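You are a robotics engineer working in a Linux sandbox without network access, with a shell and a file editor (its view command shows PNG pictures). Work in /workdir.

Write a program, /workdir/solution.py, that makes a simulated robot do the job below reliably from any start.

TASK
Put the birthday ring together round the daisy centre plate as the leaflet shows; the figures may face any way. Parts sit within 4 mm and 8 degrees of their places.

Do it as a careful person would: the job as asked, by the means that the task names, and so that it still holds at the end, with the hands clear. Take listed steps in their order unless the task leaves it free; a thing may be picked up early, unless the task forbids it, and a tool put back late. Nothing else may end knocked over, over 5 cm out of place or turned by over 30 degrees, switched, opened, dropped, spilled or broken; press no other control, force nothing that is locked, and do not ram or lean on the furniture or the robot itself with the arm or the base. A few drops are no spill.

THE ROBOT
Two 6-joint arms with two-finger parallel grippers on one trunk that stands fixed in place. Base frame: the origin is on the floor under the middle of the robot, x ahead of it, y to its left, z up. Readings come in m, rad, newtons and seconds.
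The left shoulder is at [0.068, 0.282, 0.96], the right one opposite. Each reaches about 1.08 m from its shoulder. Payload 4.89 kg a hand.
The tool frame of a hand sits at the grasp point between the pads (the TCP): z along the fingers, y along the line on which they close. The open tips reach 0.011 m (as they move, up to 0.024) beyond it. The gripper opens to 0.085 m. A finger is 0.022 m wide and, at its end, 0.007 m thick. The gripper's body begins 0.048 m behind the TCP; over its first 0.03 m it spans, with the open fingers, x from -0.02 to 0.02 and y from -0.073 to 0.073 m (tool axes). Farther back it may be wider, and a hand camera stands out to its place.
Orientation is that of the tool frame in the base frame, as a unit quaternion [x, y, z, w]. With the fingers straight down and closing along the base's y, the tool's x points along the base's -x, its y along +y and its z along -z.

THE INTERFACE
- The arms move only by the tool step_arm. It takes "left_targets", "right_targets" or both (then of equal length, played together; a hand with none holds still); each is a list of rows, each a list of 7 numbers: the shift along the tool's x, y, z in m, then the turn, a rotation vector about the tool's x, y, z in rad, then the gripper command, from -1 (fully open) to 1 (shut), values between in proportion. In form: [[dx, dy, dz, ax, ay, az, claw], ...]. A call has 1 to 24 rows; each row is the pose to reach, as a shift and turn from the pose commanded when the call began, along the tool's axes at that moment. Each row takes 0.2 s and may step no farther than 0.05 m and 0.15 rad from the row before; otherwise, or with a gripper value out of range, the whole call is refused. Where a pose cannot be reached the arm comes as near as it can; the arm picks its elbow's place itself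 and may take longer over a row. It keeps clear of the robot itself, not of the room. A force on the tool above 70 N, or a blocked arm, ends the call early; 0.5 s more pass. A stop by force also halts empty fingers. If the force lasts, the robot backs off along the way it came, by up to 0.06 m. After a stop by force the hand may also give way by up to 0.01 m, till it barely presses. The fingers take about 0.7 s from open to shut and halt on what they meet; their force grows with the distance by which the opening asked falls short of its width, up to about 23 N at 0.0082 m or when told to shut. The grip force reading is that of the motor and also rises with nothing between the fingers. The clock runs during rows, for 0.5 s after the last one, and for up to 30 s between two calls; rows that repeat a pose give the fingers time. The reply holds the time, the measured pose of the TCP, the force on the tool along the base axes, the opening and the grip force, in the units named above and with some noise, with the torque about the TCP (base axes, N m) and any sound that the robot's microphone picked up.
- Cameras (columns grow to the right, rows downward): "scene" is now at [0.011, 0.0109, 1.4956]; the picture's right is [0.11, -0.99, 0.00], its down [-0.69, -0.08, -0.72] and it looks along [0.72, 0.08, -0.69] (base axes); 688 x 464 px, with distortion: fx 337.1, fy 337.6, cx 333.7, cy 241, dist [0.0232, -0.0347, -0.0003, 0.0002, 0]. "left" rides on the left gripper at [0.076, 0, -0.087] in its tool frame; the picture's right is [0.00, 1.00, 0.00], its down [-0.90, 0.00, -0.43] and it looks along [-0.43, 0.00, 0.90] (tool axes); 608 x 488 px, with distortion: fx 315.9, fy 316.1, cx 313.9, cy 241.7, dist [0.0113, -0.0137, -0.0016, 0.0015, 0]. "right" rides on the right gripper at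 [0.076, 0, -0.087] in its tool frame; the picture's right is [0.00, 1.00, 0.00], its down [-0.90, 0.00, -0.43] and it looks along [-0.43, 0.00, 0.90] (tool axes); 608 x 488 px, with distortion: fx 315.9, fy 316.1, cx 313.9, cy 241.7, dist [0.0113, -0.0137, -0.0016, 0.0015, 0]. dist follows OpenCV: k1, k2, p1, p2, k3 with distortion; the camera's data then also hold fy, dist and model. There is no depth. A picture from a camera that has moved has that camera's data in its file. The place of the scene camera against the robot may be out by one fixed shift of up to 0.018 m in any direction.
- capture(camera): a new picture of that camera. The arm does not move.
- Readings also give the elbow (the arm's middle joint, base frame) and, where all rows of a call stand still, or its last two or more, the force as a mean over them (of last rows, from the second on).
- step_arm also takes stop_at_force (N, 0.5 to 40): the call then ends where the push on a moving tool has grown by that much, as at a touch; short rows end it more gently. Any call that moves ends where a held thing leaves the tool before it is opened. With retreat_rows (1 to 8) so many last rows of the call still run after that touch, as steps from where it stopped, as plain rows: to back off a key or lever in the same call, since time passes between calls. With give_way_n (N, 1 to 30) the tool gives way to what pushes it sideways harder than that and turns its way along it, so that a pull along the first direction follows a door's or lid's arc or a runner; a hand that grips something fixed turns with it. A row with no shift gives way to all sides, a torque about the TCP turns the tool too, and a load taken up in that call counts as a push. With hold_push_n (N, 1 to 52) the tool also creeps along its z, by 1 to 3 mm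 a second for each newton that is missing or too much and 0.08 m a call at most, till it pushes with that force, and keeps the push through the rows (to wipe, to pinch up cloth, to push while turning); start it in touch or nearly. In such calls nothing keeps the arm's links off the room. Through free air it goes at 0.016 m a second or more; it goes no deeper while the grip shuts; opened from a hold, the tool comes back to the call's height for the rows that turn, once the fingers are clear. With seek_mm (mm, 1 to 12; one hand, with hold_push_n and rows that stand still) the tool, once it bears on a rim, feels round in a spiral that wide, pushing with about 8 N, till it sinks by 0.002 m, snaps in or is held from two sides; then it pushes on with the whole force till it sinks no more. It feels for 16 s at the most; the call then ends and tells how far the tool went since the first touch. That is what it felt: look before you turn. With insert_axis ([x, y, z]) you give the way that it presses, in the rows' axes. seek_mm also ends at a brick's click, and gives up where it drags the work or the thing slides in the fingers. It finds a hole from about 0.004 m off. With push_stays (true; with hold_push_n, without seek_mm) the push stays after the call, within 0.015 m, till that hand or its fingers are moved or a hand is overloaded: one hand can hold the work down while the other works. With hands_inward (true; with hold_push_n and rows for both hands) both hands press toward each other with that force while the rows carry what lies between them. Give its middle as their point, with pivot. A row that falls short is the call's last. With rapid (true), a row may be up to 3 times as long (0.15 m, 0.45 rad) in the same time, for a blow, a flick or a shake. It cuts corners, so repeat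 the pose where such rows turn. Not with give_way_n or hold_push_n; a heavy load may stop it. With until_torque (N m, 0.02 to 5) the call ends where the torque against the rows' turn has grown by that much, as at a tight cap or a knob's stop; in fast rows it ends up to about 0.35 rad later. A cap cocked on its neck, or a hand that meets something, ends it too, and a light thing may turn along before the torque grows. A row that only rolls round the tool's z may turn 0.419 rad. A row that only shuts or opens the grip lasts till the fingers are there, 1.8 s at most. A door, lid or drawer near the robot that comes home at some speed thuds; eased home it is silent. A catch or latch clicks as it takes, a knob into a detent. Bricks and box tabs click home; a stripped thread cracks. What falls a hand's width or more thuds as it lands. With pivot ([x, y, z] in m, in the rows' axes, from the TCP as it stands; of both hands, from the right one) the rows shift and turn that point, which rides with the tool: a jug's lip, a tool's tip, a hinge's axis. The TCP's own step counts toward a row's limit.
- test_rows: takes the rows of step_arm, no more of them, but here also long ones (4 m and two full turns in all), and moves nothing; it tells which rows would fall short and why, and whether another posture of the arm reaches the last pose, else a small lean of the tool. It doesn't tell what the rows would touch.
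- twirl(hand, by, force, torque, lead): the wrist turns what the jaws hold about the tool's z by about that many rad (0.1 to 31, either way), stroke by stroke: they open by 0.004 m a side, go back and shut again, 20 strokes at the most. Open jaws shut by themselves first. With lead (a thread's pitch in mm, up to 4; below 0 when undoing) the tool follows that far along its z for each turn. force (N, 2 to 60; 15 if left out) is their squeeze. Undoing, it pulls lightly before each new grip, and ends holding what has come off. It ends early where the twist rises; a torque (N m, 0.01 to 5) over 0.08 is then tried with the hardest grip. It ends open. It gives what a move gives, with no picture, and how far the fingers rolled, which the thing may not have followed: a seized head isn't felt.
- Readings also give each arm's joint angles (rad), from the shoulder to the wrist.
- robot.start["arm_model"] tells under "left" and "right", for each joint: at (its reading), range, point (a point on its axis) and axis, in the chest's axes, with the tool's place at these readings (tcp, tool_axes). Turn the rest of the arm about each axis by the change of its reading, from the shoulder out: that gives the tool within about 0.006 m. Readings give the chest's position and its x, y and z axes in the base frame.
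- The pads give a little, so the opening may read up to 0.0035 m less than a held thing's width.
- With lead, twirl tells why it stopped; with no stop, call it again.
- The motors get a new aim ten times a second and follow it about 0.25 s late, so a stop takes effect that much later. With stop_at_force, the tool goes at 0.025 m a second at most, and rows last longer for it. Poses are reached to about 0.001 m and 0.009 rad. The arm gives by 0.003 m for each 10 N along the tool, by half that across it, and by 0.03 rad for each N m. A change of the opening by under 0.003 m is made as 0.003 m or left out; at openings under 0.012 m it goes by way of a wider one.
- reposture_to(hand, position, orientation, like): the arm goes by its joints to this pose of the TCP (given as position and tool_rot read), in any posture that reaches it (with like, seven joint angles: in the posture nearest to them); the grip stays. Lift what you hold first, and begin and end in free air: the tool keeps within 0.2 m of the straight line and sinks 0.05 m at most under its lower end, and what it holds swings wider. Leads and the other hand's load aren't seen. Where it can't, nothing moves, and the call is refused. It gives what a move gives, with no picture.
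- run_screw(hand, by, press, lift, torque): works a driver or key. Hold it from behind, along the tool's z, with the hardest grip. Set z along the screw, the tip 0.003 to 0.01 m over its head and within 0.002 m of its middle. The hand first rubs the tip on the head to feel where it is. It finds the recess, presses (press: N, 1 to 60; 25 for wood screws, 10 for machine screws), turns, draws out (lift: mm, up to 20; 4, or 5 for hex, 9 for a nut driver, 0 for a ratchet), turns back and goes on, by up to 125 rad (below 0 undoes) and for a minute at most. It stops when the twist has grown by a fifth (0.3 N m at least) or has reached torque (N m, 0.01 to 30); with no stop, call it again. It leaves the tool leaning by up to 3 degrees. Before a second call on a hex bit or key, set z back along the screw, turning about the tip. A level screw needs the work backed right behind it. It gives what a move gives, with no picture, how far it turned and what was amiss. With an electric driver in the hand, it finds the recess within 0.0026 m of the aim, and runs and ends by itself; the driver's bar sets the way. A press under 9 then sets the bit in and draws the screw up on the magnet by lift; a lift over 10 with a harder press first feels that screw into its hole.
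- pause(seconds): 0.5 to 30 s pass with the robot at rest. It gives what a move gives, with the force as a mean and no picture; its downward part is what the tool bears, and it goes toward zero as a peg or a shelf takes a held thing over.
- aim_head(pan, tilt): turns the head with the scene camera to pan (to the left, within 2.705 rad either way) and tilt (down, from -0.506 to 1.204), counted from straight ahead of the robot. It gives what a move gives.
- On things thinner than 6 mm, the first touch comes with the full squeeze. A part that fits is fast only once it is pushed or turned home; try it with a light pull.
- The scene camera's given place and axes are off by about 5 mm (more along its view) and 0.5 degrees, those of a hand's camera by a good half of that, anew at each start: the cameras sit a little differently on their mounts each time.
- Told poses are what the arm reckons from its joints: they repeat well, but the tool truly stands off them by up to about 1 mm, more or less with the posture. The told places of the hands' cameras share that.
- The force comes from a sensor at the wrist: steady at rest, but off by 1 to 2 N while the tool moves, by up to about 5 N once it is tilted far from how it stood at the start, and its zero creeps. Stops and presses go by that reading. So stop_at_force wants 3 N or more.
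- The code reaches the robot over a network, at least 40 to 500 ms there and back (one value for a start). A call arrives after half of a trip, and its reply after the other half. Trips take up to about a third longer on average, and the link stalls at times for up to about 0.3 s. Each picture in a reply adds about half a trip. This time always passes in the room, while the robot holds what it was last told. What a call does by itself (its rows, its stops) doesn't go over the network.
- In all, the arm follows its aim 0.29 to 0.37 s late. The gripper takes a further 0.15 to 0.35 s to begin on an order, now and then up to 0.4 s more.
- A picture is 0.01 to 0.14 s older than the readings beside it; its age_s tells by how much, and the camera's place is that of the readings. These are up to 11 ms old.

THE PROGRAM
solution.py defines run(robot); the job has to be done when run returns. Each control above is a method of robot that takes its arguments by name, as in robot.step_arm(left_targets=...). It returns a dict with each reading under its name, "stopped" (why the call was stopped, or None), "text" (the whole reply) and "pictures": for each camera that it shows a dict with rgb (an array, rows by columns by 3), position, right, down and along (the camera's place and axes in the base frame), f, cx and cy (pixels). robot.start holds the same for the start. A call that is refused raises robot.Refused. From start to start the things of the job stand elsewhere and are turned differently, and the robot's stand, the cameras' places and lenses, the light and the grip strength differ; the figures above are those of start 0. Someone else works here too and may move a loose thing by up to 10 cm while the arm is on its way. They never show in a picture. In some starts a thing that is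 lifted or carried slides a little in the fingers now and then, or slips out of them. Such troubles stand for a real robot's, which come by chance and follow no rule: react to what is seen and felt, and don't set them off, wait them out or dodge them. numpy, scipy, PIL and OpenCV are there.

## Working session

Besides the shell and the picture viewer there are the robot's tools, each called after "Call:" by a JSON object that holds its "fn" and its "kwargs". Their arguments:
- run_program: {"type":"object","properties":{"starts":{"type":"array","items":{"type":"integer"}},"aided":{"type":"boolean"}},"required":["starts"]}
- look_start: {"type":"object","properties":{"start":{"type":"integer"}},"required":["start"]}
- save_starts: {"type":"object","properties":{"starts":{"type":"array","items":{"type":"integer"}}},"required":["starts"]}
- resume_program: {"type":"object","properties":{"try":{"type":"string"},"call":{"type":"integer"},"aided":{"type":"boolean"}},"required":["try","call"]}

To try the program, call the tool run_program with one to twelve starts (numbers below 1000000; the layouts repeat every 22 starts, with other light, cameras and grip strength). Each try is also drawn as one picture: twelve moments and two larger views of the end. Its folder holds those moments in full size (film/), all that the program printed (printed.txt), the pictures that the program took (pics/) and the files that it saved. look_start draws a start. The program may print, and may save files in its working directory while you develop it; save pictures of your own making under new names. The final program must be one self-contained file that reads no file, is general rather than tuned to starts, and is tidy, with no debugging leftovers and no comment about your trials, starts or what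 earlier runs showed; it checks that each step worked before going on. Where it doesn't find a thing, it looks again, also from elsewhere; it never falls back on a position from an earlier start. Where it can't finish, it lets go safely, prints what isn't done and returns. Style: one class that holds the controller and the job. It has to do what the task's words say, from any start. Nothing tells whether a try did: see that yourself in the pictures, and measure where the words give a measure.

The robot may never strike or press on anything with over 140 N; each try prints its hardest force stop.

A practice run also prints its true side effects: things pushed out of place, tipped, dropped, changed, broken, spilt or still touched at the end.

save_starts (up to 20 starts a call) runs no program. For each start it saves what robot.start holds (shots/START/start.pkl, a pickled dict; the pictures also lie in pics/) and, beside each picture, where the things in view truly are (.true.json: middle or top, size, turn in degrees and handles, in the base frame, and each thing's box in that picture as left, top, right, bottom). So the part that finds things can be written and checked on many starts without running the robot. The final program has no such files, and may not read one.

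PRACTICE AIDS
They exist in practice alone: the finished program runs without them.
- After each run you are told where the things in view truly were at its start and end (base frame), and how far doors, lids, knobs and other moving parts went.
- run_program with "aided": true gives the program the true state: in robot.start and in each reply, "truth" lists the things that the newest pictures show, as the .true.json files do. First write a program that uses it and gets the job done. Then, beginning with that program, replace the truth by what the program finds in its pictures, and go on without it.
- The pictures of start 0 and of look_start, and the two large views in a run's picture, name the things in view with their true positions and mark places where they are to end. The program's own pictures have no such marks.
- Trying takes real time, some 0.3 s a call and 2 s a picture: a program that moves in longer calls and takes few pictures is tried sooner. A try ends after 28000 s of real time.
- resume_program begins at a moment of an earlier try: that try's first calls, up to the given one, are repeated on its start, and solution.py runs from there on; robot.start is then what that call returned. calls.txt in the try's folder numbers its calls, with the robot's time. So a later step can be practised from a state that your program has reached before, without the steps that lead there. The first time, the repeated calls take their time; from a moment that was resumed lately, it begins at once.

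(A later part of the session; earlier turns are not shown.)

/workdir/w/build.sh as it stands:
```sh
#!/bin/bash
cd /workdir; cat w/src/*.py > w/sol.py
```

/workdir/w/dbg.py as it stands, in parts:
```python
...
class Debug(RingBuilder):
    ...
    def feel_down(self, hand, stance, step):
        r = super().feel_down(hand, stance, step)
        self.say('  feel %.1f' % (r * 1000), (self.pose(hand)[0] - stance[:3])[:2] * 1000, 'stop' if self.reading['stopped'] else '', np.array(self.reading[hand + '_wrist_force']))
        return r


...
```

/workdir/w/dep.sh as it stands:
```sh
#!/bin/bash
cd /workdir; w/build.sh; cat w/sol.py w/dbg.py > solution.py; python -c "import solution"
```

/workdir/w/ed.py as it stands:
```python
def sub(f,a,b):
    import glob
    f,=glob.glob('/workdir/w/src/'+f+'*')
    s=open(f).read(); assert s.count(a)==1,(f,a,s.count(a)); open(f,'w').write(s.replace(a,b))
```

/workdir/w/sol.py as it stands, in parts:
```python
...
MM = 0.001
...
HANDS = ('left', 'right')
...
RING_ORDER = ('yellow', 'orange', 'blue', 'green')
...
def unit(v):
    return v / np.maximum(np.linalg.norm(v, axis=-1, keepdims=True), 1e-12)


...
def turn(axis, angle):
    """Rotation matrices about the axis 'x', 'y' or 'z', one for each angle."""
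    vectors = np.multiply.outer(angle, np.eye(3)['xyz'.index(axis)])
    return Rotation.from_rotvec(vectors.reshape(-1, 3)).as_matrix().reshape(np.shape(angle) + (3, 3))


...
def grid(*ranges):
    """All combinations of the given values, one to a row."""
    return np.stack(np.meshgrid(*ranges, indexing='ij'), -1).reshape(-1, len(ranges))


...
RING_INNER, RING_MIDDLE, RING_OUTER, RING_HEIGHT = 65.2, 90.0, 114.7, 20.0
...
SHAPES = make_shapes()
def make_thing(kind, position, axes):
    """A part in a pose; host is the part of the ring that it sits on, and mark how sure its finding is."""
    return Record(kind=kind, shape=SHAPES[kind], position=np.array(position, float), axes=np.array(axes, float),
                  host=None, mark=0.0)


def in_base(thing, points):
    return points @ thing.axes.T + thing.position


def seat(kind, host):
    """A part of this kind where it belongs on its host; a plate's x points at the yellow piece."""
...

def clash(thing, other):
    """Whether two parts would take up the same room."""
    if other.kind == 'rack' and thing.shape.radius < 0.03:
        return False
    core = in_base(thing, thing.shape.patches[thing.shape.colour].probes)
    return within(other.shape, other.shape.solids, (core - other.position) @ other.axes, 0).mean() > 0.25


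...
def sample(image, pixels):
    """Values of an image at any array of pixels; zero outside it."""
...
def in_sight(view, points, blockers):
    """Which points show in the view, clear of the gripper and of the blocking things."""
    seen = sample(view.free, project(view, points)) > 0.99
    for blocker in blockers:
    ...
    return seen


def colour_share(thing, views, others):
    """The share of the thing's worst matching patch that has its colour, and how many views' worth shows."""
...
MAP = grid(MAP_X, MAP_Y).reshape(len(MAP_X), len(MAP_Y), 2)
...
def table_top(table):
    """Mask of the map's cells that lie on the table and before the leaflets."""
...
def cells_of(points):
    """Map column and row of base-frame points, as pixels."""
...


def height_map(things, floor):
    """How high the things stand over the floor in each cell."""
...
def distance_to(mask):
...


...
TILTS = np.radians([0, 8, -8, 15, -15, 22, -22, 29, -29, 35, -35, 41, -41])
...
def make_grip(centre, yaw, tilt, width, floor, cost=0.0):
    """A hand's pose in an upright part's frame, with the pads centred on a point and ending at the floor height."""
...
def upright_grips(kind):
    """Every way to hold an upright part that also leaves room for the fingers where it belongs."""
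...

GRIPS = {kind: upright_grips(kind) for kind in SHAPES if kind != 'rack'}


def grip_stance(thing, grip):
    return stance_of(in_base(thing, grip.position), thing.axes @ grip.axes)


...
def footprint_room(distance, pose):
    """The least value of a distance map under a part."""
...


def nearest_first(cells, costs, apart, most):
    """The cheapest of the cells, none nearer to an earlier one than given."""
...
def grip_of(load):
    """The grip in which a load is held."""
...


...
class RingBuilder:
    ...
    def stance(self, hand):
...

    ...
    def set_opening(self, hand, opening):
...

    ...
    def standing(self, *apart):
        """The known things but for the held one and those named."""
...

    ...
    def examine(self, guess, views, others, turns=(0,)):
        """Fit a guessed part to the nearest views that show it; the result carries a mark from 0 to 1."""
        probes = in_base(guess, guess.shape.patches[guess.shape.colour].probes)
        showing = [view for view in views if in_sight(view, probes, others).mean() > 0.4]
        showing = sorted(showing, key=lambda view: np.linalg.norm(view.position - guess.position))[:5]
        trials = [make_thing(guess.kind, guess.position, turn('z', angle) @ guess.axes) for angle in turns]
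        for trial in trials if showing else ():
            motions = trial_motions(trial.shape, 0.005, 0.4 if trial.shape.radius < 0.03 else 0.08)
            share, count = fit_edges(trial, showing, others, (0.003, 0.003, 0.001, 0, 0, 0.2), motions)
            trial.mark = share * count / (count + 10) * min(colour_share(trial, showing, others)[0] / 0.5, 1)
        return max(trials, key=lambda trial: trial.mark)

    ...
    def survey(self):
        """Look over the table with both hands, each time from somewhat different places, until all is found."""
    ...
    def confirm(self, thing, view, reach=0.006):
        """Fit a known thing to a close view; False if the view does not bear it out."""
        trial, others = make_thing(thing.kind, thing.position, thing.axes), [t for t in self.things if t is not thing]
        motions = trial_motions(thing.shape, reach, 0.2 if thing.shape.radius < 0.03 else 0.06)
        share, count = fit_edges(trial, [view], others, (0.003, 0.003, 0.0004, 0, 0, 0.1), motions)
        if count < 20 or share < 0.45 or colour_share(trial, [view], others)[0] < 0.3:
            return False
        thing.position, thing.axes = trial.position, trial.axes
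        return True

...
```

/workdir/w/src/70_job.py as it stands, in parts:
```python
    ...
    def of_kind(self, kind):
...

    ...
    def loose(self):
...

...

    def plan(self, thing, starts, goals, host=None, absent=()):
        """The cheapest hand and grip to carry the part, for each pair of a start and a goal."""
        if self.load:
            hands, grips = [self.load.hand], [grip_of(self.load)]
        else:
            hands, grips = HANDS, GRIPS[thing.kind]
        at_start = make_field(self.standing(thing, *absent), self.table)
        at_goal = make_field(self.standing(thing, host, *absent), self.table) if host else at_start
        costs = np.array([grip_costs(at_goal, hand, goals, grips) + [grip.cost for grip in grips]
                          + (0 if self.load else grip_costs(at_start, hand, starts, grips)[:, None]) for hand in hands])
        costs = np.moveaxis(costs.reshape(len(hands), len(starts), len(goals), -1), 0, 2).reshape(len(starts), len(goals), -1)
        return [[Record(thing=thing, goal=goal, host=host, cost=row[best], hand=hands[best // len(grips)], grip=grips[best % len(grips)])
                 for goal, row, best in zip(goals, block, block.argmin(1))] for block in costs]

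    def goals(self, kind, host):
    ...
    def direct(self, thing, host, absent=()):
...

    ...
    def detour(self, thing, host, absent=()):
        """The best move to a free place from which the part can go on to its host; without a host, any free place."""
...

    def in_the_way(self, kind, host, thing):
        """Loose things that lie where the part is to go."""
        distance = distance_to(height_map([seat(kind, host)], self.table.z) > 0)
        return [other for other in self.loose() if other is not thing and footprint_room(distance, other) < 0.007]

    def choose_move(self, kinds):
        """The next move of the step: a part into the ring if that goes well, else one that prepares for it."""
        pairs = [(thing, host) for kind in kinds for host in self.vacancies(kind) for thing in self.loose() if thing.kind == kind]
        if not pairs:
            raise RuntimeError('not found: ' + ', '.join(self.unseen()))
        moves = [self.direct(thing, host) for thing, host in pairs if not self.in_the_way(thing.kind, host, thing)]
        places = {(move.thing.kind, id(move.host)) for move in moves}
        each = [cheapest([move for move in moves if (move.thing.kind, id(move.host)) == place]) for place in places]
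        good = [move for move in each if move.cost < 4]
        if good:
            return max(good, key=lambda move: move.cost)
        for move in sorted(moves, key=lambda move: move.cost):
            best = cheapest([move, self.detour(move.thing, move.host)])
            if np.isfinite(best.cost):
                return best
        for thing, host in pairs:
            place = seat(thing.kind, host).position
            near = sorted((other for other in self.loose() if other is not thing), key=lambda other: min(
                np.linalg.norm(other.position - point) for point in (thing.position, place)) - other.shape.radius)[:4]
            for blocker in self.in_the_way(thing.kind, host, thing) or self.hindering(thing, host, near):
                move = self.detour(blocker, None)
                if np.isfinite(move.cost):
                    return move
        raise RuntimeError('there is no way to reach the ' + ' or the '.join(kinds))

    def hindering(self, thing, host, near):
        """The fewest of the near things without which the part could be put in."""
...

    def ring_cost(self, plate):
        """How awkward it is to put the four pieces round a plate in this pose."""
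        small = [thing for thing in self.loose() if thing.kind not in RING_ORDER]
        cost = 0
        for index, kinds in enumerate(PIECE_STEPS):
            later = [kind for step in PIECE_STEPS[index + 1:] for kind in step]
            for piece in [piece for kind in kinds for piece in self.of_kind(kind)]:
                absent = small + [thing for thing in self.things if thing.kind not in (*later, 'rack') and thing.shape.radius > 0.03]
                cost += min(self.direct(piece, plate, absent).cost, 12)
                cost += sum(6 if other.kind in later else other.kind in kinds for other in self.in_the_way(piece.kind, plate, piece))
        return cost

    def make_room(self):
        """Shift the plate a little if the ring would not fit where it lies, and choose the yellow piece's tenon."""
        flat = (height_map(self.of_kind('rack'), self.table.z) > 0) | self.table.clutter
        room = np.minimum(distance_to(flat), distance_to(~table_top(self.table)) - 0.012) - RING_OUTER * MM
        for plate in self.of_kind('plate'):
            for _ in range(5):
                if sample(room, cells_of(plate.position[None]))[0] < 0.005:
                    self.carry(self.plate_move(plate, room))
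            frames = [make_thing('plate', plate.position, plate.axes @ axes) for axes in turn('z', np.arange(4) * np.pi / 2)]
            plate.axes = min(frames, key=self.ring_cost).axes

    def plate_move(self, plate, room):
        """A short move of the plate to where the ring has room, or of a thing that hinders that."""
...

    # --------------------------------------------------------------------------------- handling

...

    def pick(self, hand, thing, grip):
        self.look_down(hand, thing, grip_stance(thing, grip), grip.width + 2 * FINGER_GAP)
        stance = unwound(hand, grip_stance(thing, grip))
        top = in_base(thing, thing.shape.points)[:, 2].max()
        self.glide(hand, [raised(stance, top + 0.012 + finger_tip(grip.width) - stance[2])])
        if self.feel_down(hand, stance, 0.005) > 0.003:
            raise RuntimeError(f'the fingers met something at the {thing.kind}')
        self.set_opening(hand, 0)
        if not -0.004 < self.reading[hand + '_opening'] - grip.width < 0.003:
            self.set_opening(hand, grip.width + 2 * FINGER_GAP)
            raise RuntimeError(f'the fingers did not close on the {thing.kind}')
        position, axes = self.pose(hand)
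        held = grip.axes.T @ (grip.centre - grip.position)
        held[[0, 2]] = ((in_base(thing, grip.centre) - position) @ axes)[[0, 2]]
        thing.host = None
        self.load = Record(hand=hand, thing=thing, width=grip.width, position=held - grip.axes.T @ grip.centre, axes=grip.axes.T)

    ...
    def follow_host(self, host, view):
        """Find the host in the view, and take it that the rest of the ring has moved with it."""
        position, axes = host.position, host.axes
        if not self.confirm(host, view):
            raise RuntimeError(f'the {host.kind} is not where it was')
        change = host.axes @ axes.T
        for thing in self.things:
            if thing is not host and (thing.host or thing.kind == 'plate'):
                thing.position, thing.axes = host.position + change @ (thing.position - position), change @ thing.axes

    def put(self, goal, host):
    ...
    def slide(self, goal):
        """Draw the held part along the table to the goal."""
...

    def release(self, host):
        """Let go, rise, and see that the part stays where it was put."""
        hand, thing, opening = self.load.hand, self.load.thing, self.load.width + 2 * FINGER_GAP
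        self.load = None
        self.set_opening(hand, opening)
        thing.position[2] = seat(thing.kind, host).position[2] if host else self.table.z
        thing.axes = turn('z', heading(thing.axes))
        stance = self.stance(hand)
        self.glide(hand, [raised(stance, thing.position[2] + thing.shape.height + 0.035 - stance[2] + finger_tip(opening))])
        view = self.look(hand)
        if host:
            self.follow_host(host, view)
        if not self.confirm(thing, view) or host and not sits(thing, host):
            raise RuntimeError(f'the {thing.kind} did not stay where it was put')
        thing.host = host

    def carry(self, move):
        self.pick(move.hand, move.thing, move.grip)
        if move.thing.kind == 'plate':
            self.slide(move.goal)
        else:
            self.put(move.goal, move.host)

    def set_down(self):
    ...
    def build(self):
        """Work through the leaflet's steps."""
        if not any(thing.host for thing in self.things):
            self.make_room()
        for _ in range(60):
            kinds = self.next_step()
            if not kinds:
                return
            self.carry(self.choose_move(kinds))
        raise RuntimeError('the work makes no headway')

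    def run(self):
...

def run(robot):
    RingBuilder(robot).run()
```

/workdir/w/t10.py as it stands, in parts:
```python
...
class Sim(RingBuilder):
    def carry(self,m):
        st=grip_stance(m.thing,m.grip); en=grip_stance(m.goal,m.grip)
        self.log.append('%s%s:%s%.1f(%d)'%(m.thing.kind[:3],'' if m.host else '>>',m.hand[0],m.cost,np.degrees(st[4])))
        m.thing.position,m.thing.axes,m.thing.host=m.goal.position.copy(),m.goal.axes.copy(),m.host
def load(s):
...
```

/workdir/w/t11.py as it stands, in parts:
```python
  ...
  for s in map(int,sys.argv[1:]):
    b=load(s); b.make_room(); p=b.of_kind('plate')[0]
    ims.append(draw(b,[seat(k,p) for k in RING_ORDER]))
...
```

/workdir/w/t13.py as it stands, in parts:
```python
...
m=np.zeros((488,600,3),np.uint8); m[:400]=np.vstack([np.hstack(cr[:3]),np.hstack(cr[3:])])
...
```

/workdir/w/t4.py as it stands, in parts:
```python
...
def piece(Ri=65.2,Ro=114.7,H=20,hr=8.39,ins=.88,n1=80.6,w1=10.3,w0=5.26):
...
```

```bash
cd /workdir/w; python - <<'E'
from ed import sub
sub('60',"probes = in_base(guess, guess.shape.patches[guess.shape.colour].probes)\n        showing = [view for view in views if in_sight(view, probes, others).mean() > 0.4]",
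 "probes = in_base(guess, np.vstack([patch.probes for patch in guess.shape.patches.values()]))\n        showing = [view for view in views if in_sight(view, probes, others).mean() > 0.3]")
sub('60',"if count < 20 or share < 0.45 or colour_share(trial, [view], others)[0] < 0.3:","if count < 20 or share < (0.45 if colour_share(trial, [view], others)[0] > 0.3 else 0.75):")
sub('70',"""and take it that the rest of the ring has moved with it.""","""and take it that what sits on it has moved with it.""")
sub('70',"if thing is not host and (thing.host or thing.kind == 'plate'):","if rests_on(thing, host):")
sub('20',"def clash(",'''def rests_on(thing, other):
    return thing.host is not None and (thing.host is other or rests_on(thing.host, other))


def clash(''')
sub('40',"GRIPS = {kind: upright_grips(kind) for kind in SHAPES if kind != 'rack'}\n","""GRIPS = {kind: upright_grips(kind) for kind in SHAPES if kind != 'rack'}
# Ways to set the finger tips behind a piece whose outer (1) or inner (-1) side faces away from the robot.
HOOKS = {side: [make_grip(np.array([x, 0, RING_HEIGHT]) * MM, yaw, tilt, 0.028, 0.006) for tilt in TILTS[TILTS > 0]]
         for side, x, yaw in ((1, 41, 0), (-1, -51, np.pi))}
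""")
sub('70',"""    def plan(self, thing, starts, goals, host=None, absent=()):
        \"\"\"The cheapest hand and grip to carry the part, for each pair of a start and a goal.\"\"\"
        if self.load:
            hands, grips = [self.load.hand], [grip_of(self.load)]
        else:
            hands, grips = HANDS, GRIPS[thing.kind]
""","""    def plan(self, thing, starts, goals, host=None, absent=(), hooks=None):
        \"\"\"The cheapest hand and grip to move the part, for each pair of a start and a goal.\"\"\"
        if self.load:
            hands, grips = [self.load.hand], [grip_of(self.load)]
        else:
            hands, grips = HANDS, hooks or GRIPS[thing.kind]
""")
sub('70',"""[[Record(thing=thing, goal=goal, host=host, cost=row[best], hand=hands[best // len(grips)], grip=grips[best % len(grips)])
""","""[[Record(thing=thing, goal=goal, host=host, cost=row[best], hand=hands[best // len(grips)],
                        grip=grips[best % len(grips)], hooked=bool(hooks))
""")
sub('70',"""    def in_the_way(self, kind, host, thing):
        \"\"\"Loose things that lie where the part is to go.\"\"\"
        distance = distance_to(height_map([seat(kind, host)], self.table.z) > 0)
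        return [other for other in self.loose() if other is not thing and footprint_room(distance, other) < 0.007]
""","""    def in_the_way(self, thing, poses):
        \"\"\"Loose things that lie where the part is to go.\"\"\"
        distance = distance_to(height_map(poses, self.table.z) > 0)
        return [other for other in self.loose() if other is not thing and footprint_room(distance, other) < 0.007]

    def along_table(self, thing, goal, hooks=None):
        \"\"\"The move that draws the part along the table to the goal, or one that clears its way.\"\"\"
        way = [make_thing(thing.kind, place, thing.axes) for place in np.linspace(thing.position, goal.position, 4)[1:]]
        fixed = [other for other in self.standing(thing) if other.host or other.kind in ('plate', 'rack')]
        if footprint_room(distance_to(height_map(fixed, self.table.z) > 0), goal) < 0.004:
            return Record(cost=np.inf)
        for blocker in self.in_the_way(thing, way):
            return self.detour(blocker, None)
        return self.plan(thing, [thing], [goal], hooks=hooks)[0][0]

    def draw_nearer(self, piece):
        \"\"\"A move that brings a piece within reach of a grip.\"\"\"
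        side = 1 if piece.axes[0, 0] > 0 else -1
        for length in (0.07, 0.05, 0.03):
            goal = make_thing(piece.kind, piece.position - side * length * piece.axes[:, 0], piece.axes)
            move = self.along_table(piece, goal, HOOKS[side])
            if np.isfinite(move.cost):
                break
        return move

    def within_reach(self, thing):
        \"\"\"Whether the part could be gripped if nothing loose stood near it.\"\"\"
        return np.isfinite(self.plan(thing, [thing], [thing], None, self.loose())[0][0].cost)
""")
sub('70',"""        moves = [self.direct(thing, host) for thing, host in pairs if not self.in_the_way(thing.kind, host, thing)]
""","""        for thing, _ in pairs:
            if thing.kind in RING_ORDER and not self.within_reach(thing):
                move = self.draw_nearer(thing)
                if np.isfinite(move.cost):
                    return move
        moves = [self.direct(thing, host) for thing, host in pairs if not self.in_the_way(thing, [seat(thing.kind, host)])]
""")
sub('70',"""            place = seat(thing.kind, host).position
            near = sorted((other for other in self.loose() if other is not thing), key=lambda other: min(
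                np.linalg.norm(other.position - point) for point in (thing.position, place)) - other.shape.radius)[:4]
            for blocker in self.in_the_way(thing.kind, host, thing) or self.hindering(thing, host, near):
""","""            place = seat(thing.kind, host)
            near = sorted((other for other in self.loose() if other is not thing), key=lambda other: min(
                np.linalg.norm(other.position - end.position) for end in (thing, place)) - other.shape.radius)[:4]
            for blocker in self.in_the_way(thing, [place]) or self.hindering(thing, host, near):
""")
sub('70',"""                cost += min(self.direct(piece, plate, absent).cost, 12)
                cost += sum(6 if other.kind in later else other.kind in kinds for other in self.in_the_way(piece.kind, plate, piece))
""","""                place = seat(piece.kind, plate)
                cost += min(self.direct(piece, plate, absent).cost, 6 + self.plan(piece, [place], [place], plate, absent)[0][0].cost, 20)
                cost += sum(6 if other.kind in later else other.kind in kinds for other in self.in_the_way(piece, [place]))
""")
s=open('src/70_job.py').read()
a=s.index("    def make_room(self):"); b=s.index("    # --------------------------------------------------------------------------------- handling")
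s=s[:a]+'''    def plate_move(self, plate):
        """A short move of the plate to where the ring has more room, if it lacks that; else None."""
        places = plate.position + grid(*[np.arange(-10, 11) * 0.004] * 2, [0])
        shifts = np.linalg.norm(places - plate.position, axis=1)
        flat = (height_map(self.of_kind('rack'), self.table.z) > 0) | self.table.clutter
        off_table, far = ~table_top(self.table), MAP[..., 0] > 1.0
        crowding = np.maximum(places[:, 0] - 0.905, 0)
        for mask, gap, weight in ((flat, 0.009, 4), (off_table & ~far, 0.002, 2), (off_table & far, 0.03, 1)):
            crowding += weight * np.maximum(RING_OUTER * MM + gap - sample(distance_to(mask), cells_of(places)), 0)
        worthwhile = (shifts < 0.042) & (crowding < crowding[shifts.argmin()] - 0.014)
        for place in nearest_first(places, np.where(worthwhile, crowding + 0.2 * shifts, np.inf), 0.01, 6):
            move = self.along_table(plate, make_thing('plate', place, plate.axes))
            if np.isfinite(move.cost):
                return move
        return None

    def make_room(self, plate):
        """Shift the plate a little if the ring would not fit where it lies, and choose the yellow piece's tenon."""
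        for _ in range(5):
            move = self.plate_move(plate)
            if move:
                self.carry(move)
            if not move or move.thing is plate:
                break
        frames = [make_thing('plate', plate.position, plate.axes @ axes) for axes in turn('z', np.arange(4) * np.pi / 2)]
        plate.axes = min(frames, key=self.ring_cost).axes

'''+s[b:]
open('src/70_job.py','w').write(s)
sub('70',"""        if not any(thing.host for thing in self.things):
            self.make_room()
""","""        if not any(thing.host for thing in self.things):
            for plate in self.of_kind('plate'):
                self.make_room(plate)
""")
sub('70',"""    def pick(self, hand, thing, grip):
        self.look_down""","""    def reach(self, hand, thing, grip):
        \"\"\"Bring the open fingers down to the part.\"\"\"
        self.look_down""")
sub('70',"""            raise RuntimeError(f'the fingers met something at the {thing.kind}')
        self.set_opening(hand, 0)
""","""            raise RuntimeError(f'the fingers met something at the {thing.kind}')

    def grasp(self, hand, thing, grip):
        self.set_opening(hand, 0)
""")
sub('70',"""        self.pick(move.hand, move.thing, move.grip)
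        if move.thing.kind == 'plate':
            self.slide(move.goal)
        else:
            self.put(move.goal, move.host)
""","""        self.reach(move.hand, move.thing, move.grip)
        if move.hooked:
            self.pull(move)
            return
        self.grasp(move.hand, move.thing, move.grip)
        if move.thing.kind == 'plate':
            self.slide(move.goal)
        else:
            self.put(move.goal, move.host)
""")
sub('70',"""    def release(self, host):""","""    def pull(self, move):
        \"\"\"Draw the part to its goal with the finger tips behind it; the next look tells where it is.\"\"\"
        gap = unit(move.goal.position - move.thing.position) * 0.005
        goal = make_thing(move.thing.kind, move.goal.position + gap, move.goal.axes)
        self.feel_down(move.hand, grip_stance(goal, move.grip), 0.004)
        self.feel_down(move.hand, self.stance(move.hand) - np.r_[gap, 0, 0], 0.004)
        move.thing.position = move.goal.position

    def release(self, host):""")
E
sed -i 's/b.make_room()/b.make_room(b.of_kind("plate")[0])/' t11.py
python - <<'E'
s=open('/workdir/w/t10.py').read().replace("'' if m.host else '>>'","'' if m.host else 'PULL' if m.hooked else '>>'")
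open('/workdir/w/t10.py','w').write(s)
s=open('/workdir/w/dbg.py').read().replace("def run(robot):\n","MOST_SETBACKS = 4\n\n\ndef run(robot):\n")
open('/workdir/w/dbg.py','w').write(s)
E
./dep.sh; python t13.py; timeout 550 ./par.sh t10.py | cut -c1-140
```

```text
[array([22.38, 24.37, 29.07]), array([0.37, 0.55, 0.77]), array([0.78, 1.08, 1.27])]
0.0 [0. 0. 0.] (np.float32(0.42567334), 0.45)
0 16s gre:l1.4(8) yel:l1.0(15) blu:l1.2(-8) ora>>:l6.1(-15) ora:l2.8(22) hol:l1.6(15) hol:l0.1(0) hol:l0.0(0) hol>>:r2.5(0) hol:l0.0(0) dai:
1 9s gre:l1.8(-8) hol>>:r0.1(0) yel:l0.9(15) ora:l2.6(15) blu:l0.9(-15) hol:l0.1(0) hol:l0.4(8) hol:r0.3(7) hol:l1.7(21) hea:l0.3(8) dai:r0.
2 13s pla>>:r0.1(0) yel:l1.9(15) gre:l0.9(15) ora:l1.1(-15) blu:l0.4(8) hol:l0.1(0) hol:l0.1(0) hol:l0.1(0) hol:r0.0(0) dai:r0.8(15) hea>>:r
3 8s yel:l1.1(-15) gre:l0.2(0) ora:l1.9(15) blu:l0.5(-8) hol:l0.1(0) hol:r0.1(0) hol:l1.7(15) hol:r2.9(28) hea:r0.3(8) dai:r0.0(0) lad:l0.3(
4 14s yel:l1.4(8) gre:l0.4(8) blu:l1.0(-15) ora>>:l5.3(-29) ora:l0.8(8) hol:l0.8(15) hol:l0.2(8) hol:r3.0(29) hol:r3.9(29) dai:r3.0(22) hea:
5 27s yel:l2.1(8) gre:l1.1(0) oraPULL:l8.6(28) ora:l2.9(15) blu:l4.6(15) hol:l1.7(22) hol:l0.2(7) hol:l0.1(0) hol:l0.0(0) hea:l0.1(0) can>>:
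6 12s yel:l1.6(8) gre:l0.4(8) blu:l0.5(8) ora>>:l4.0(22) ora:l0.2(-8) hol:l0.8(14) hol:l0.1(0) hol:l0.0(0) hol:r0.0(0) dai:l2.9(29) hea:l1.2
7 10s gre:l1.8(14) yel:l0.4(8) blu:l1.7(0) ora:l0.3(0) hol:l0.8(15) hol:l2.2(22) hol:r0.8(14) hol:r1.2(14) hea:l3.5(29) dai>>:l4.3(22) dai:l
8 46s pla>>:l0.2(8) yel:l1.7(0) gre:l0.7(8) blu:l1.6(-8) ERR there is no way to reach the orange
9 15s gre:l0.2(0) yel>>:l5.6(41) yel:l0.9(0) ora:l3.6(14) blu:l1.2(-14) hol:l0.1(0) hol:r0.1(0) hol:l0.2(8) hol:r3.7(29) hea:r0.1(0) dai:r0.
10 12s gre:l0.4(8) yel:l0.4(8) blu:l0.5(8) ora:l0.4(8) hol:l0.0(0) hol:l0.1(0) hol:l1.6(22) hol:r0.2(8) dai:r3.7(28) hea>>:r4.0(15) hea:l0.0
11 9s pla>>:l0.1(0) yel:l2.5(15) hea>>:l0.0(0) gre:l0.3(0) ora:l3.3(8) blu:l0.4(-8) hol:l0.8(8) hol:l0.1(0) hol:r0.2(8) hol>>:r2.6(8) hol:l0
12 12s yel:l0.5(-8) gre>>:l3.1(-8) gre:l0.5(8) ora:l2.1(15) blu:l1.8(15) hol:l0.8(15) hol:l0.3(7) hol:l0.0(0) hol:r0.2(8) dai:l0.2(0) hea>>:
13 12s gre:l0.7(0) yel:l0.4(-8) ora:l0.6(0) blu:l0.4(8) hol:l0.1(0) hol:l0.1(0) hol:l0.2(8) hol:l0.8(14) hea:l0.1(0) dai>>:l3.7(29) dai:l0.0
14 14s gre:l0.5(8) yel:l0.4(8) blu:l0.4(-8) hol>>:l0.7(7) ora>>:l3.8(15) ora:l0.6(0) hol:l0.3(8) hol:l0.1(0) hol:l0.0(0) hol:l0.2(8) hea:r0.
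15 12s yel:l2.5(8) gre:l0.3(0) blu:l0.2(0) ora>>:l5.3(22) ora:l1.7(8) hol:l0.7(8) hol:l0.1(0) hol:l0.0(0) hol:l0.0(0) hea:l2.9(22) dai:l0.3(
16 9s yel:l1.0(15) gre:l0.4(8) ora:l1.2(0) blu:l0.5(8) hol:l0.4(8) hol:l0.8(15) hol:r0.3(8) hol:r1.7(22) hea:l2.4(22) dai:l0.8(0) fir:r0.2(7
17 10s pla>>:l0.0(0) yel:l1.7(-15) gre:l0.5(8) blu:l1.5(8) ora:l0.5(8) hol:r0.0(0) hol:r0.0(0) hol:l0.0(0) hol:r0.9(14) dai:r2.1(8) hea>>:r3
18 34s gre:l2.4(0) yel:l0.6(8) ora:l1.6(8) blu>>:l9.2(-15) blu:l6.4(35) hol:l2.9(29) hol:l0.8(14) hol:l0.2(8) hol:l0.1(0) hea:l0.0(0) dai:l0
19 11s gre:l1.4(8) yel:l0.6(-8) ora:l1.3(8) hol>>:r0.1(0) blu:l1.1(0) hol:r0.1(0) hol:l0.1(0) hol:l0.2(0) hol:l1.7(22) dai:l0.8(14) hea:r0.4
```

```bash
cd /workdir/w; python - <<'E'
from ed import sub
sub('40',"""HOOKS = {side: [make_grip(np.array([x, 0, RING_HEIGHT]) * MM, yaw, tilt, 0.028, 0.006) for tilt in TILTS[TILTS > 0]]
         for side, x, yaw in ((1, 41, 0), (-1, -51, np.pi))}
""","""HOOKS = {side: [make_grip(np.array([side * 48, 0, RING_HEIGHT]) * MM, np.arccos(side) + yaw, tilt, 0.0, 0.006)
                for yaw in np.radians(np.arange(-60, 61, 15)) for tilt in TILTS[TILTS > 0]] for side in (1, -1)}
""")
sub('70',"places[:, 0] - 0.905","places[:, 0] - 0.895")
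s=open('src/70_job.py').read()
a=s.index("    def pull(self, move):"); b=s.index("    def release(self, host):")
s=s[:a]+'''    def pull(self, move):
        """Draw the part toward its goal with the finger tips behind it, and see where it has got to."""
        stance = grip_stance(move.goal, move.grip)
        self.feel_down(move.hand, stance, 0.004)
        self.feel_down(move.hand, stance + np.r_[0.005 * unit(move.thing.position - move.goal.position), 0, 0], 0.004)
        move.thing.position = move.goal.position
        self.survey()

'''+s[b:]
open('src/70_job.py','w').write(s)
E
./dep.sh; (python t10.py 5 8 > /tmp/o1 & python t10.py 18 2 17; wait; cat /tmp/o1); python t11.py 5 2 17 >/dev/null
```

```text
18 32s pla>>:l0.2(7) gre:l1.3(-8) hea>>:l0.0(0) yel:l0.6(8) ora:l1.6(8) blu>>:l7.7(-15) blu:l5.0(22) hol:l1.8(22) hol:l0.2(8) hol:l0.1(0) hol:l0.2(8) dai:l0.0(0) hea:l0.0(0) fir:l1.7(22) lad:l0.9(15) can:l2.1(22) can:l3.6(29) can:r1.2(14) can:r0.4(8)
2 15s pla>>:r0.1(0) yel:l1.9(15) gre:l0.9(15) ora:l1.1(-15) blu:l0.4(8) hol:l0.1(0) hol:l0.1(0) hol:l0.1(0) hol:r0.0(0) dai:r0.8(15) hea>>:r4.5(22) hea:r0.0(0) fir:r1.6(22) lad>>:r4.9(40) lad:l0.2(7) can:r0.7(8) can:r0.2(8) can:r0.0(0) can:r0.0(0)
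17 12s pla>>:l0.0(0) yel:l1.7(-15) gre:l0.5(8) blu:l1.5(8) ora:l0.5(8) hol:r0.0(0) hol:r0.0(0) hol:l0.0(0) hol:r0.9(14) dai:r2.1(8) hea>>:r3.9(8) hea:r0.0(0) fir:r0.8(15) lad:l0.7(8) can:r0.8(14) can:r0.0(0) can:r0.0(0) can:r0.0(0)
5 29s yel:l2.1(8) gre:l1.1(0) oraPULL:l5.3(34) ora:l2.9(15) blu:l4.6(15) hol:l1.7(22) hol:l0.2(7) hol:l0.1(0) hol:l0.0(0) hea:l0.1(0) can>>:r0.2(8) dai>>:r5.7(41) dai:l0.0(0) lad:l0.8(15) fir>>:r3.4(0) fir:l0.9(14) can:l1.7(22) can:l2.0(21) can:r1.6(21) can:r0.8(15)
8 13s pla>>:l0.2(8) yel:l1.6(8) gre:l0.7(8) oraPULL:l3.8(29) ora>>:l6.1(-8) ora:l3.1(15) blu:l0.9(-8) hol:l1.6(15) hol:l0.2(8) hol:l0.8(15) hol:r1.1(15) dai:r3.4(29) hea:l0.1(0) lad:l0.9(15) fir:l0.0(0) can:l1.7(22) can:l0.8(15) can:l1.7(21) can:r1.6(14)
```

View /tmp/t.png

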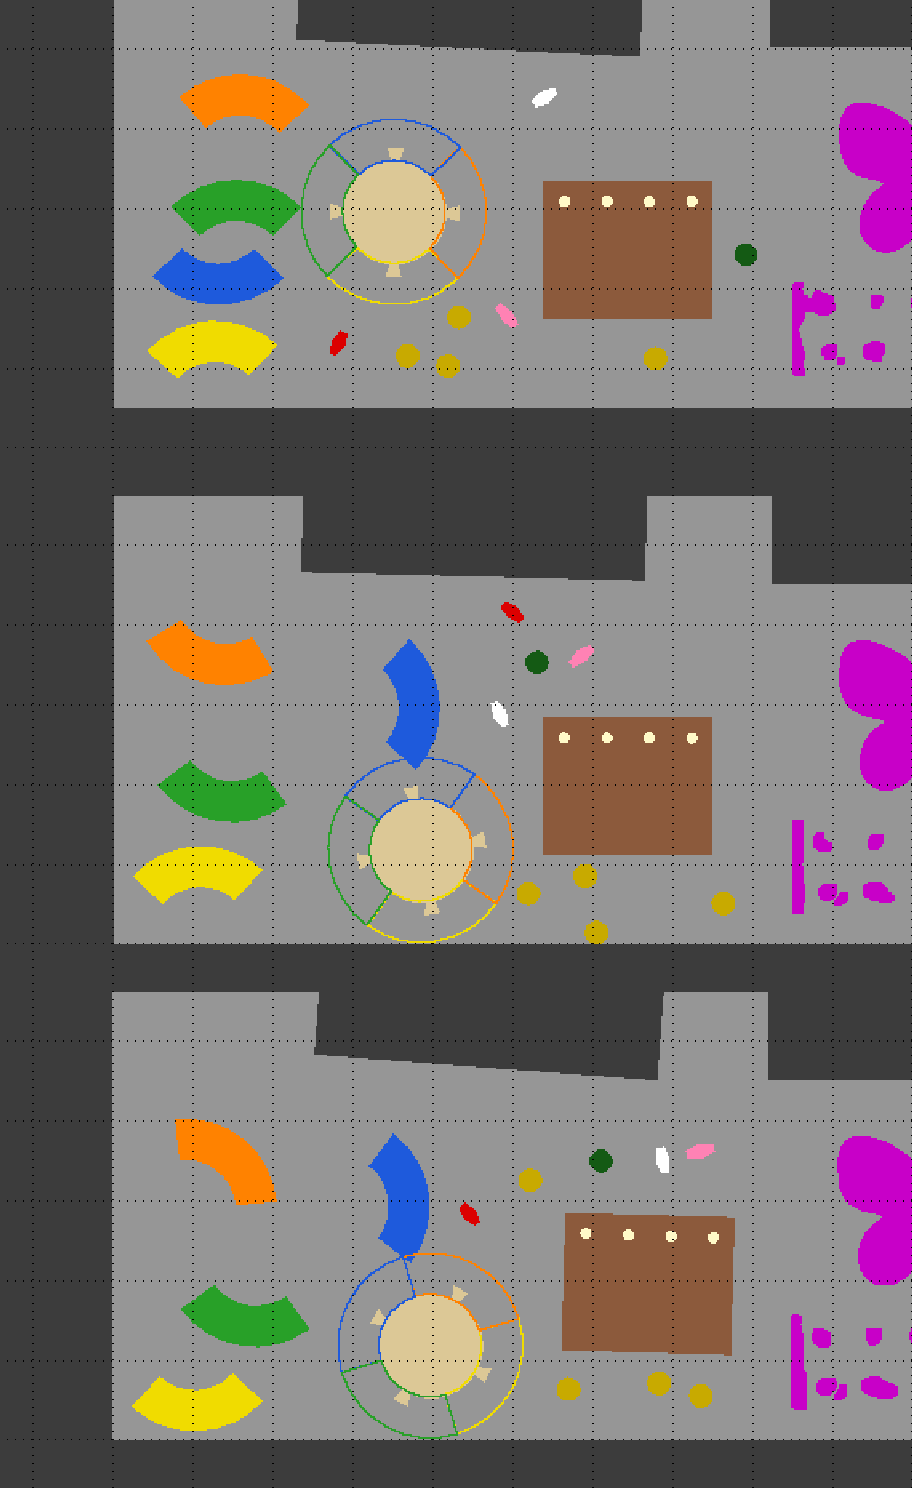

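```bash
cd /workdir; w/dep.sh; tail -5 solution.py; grep -n "def pull" solution.py
```

```text
MOST_SETBACKS = 4


def run(robot):
    Debug(robot).run()
1431:    def pull(self, move):
```

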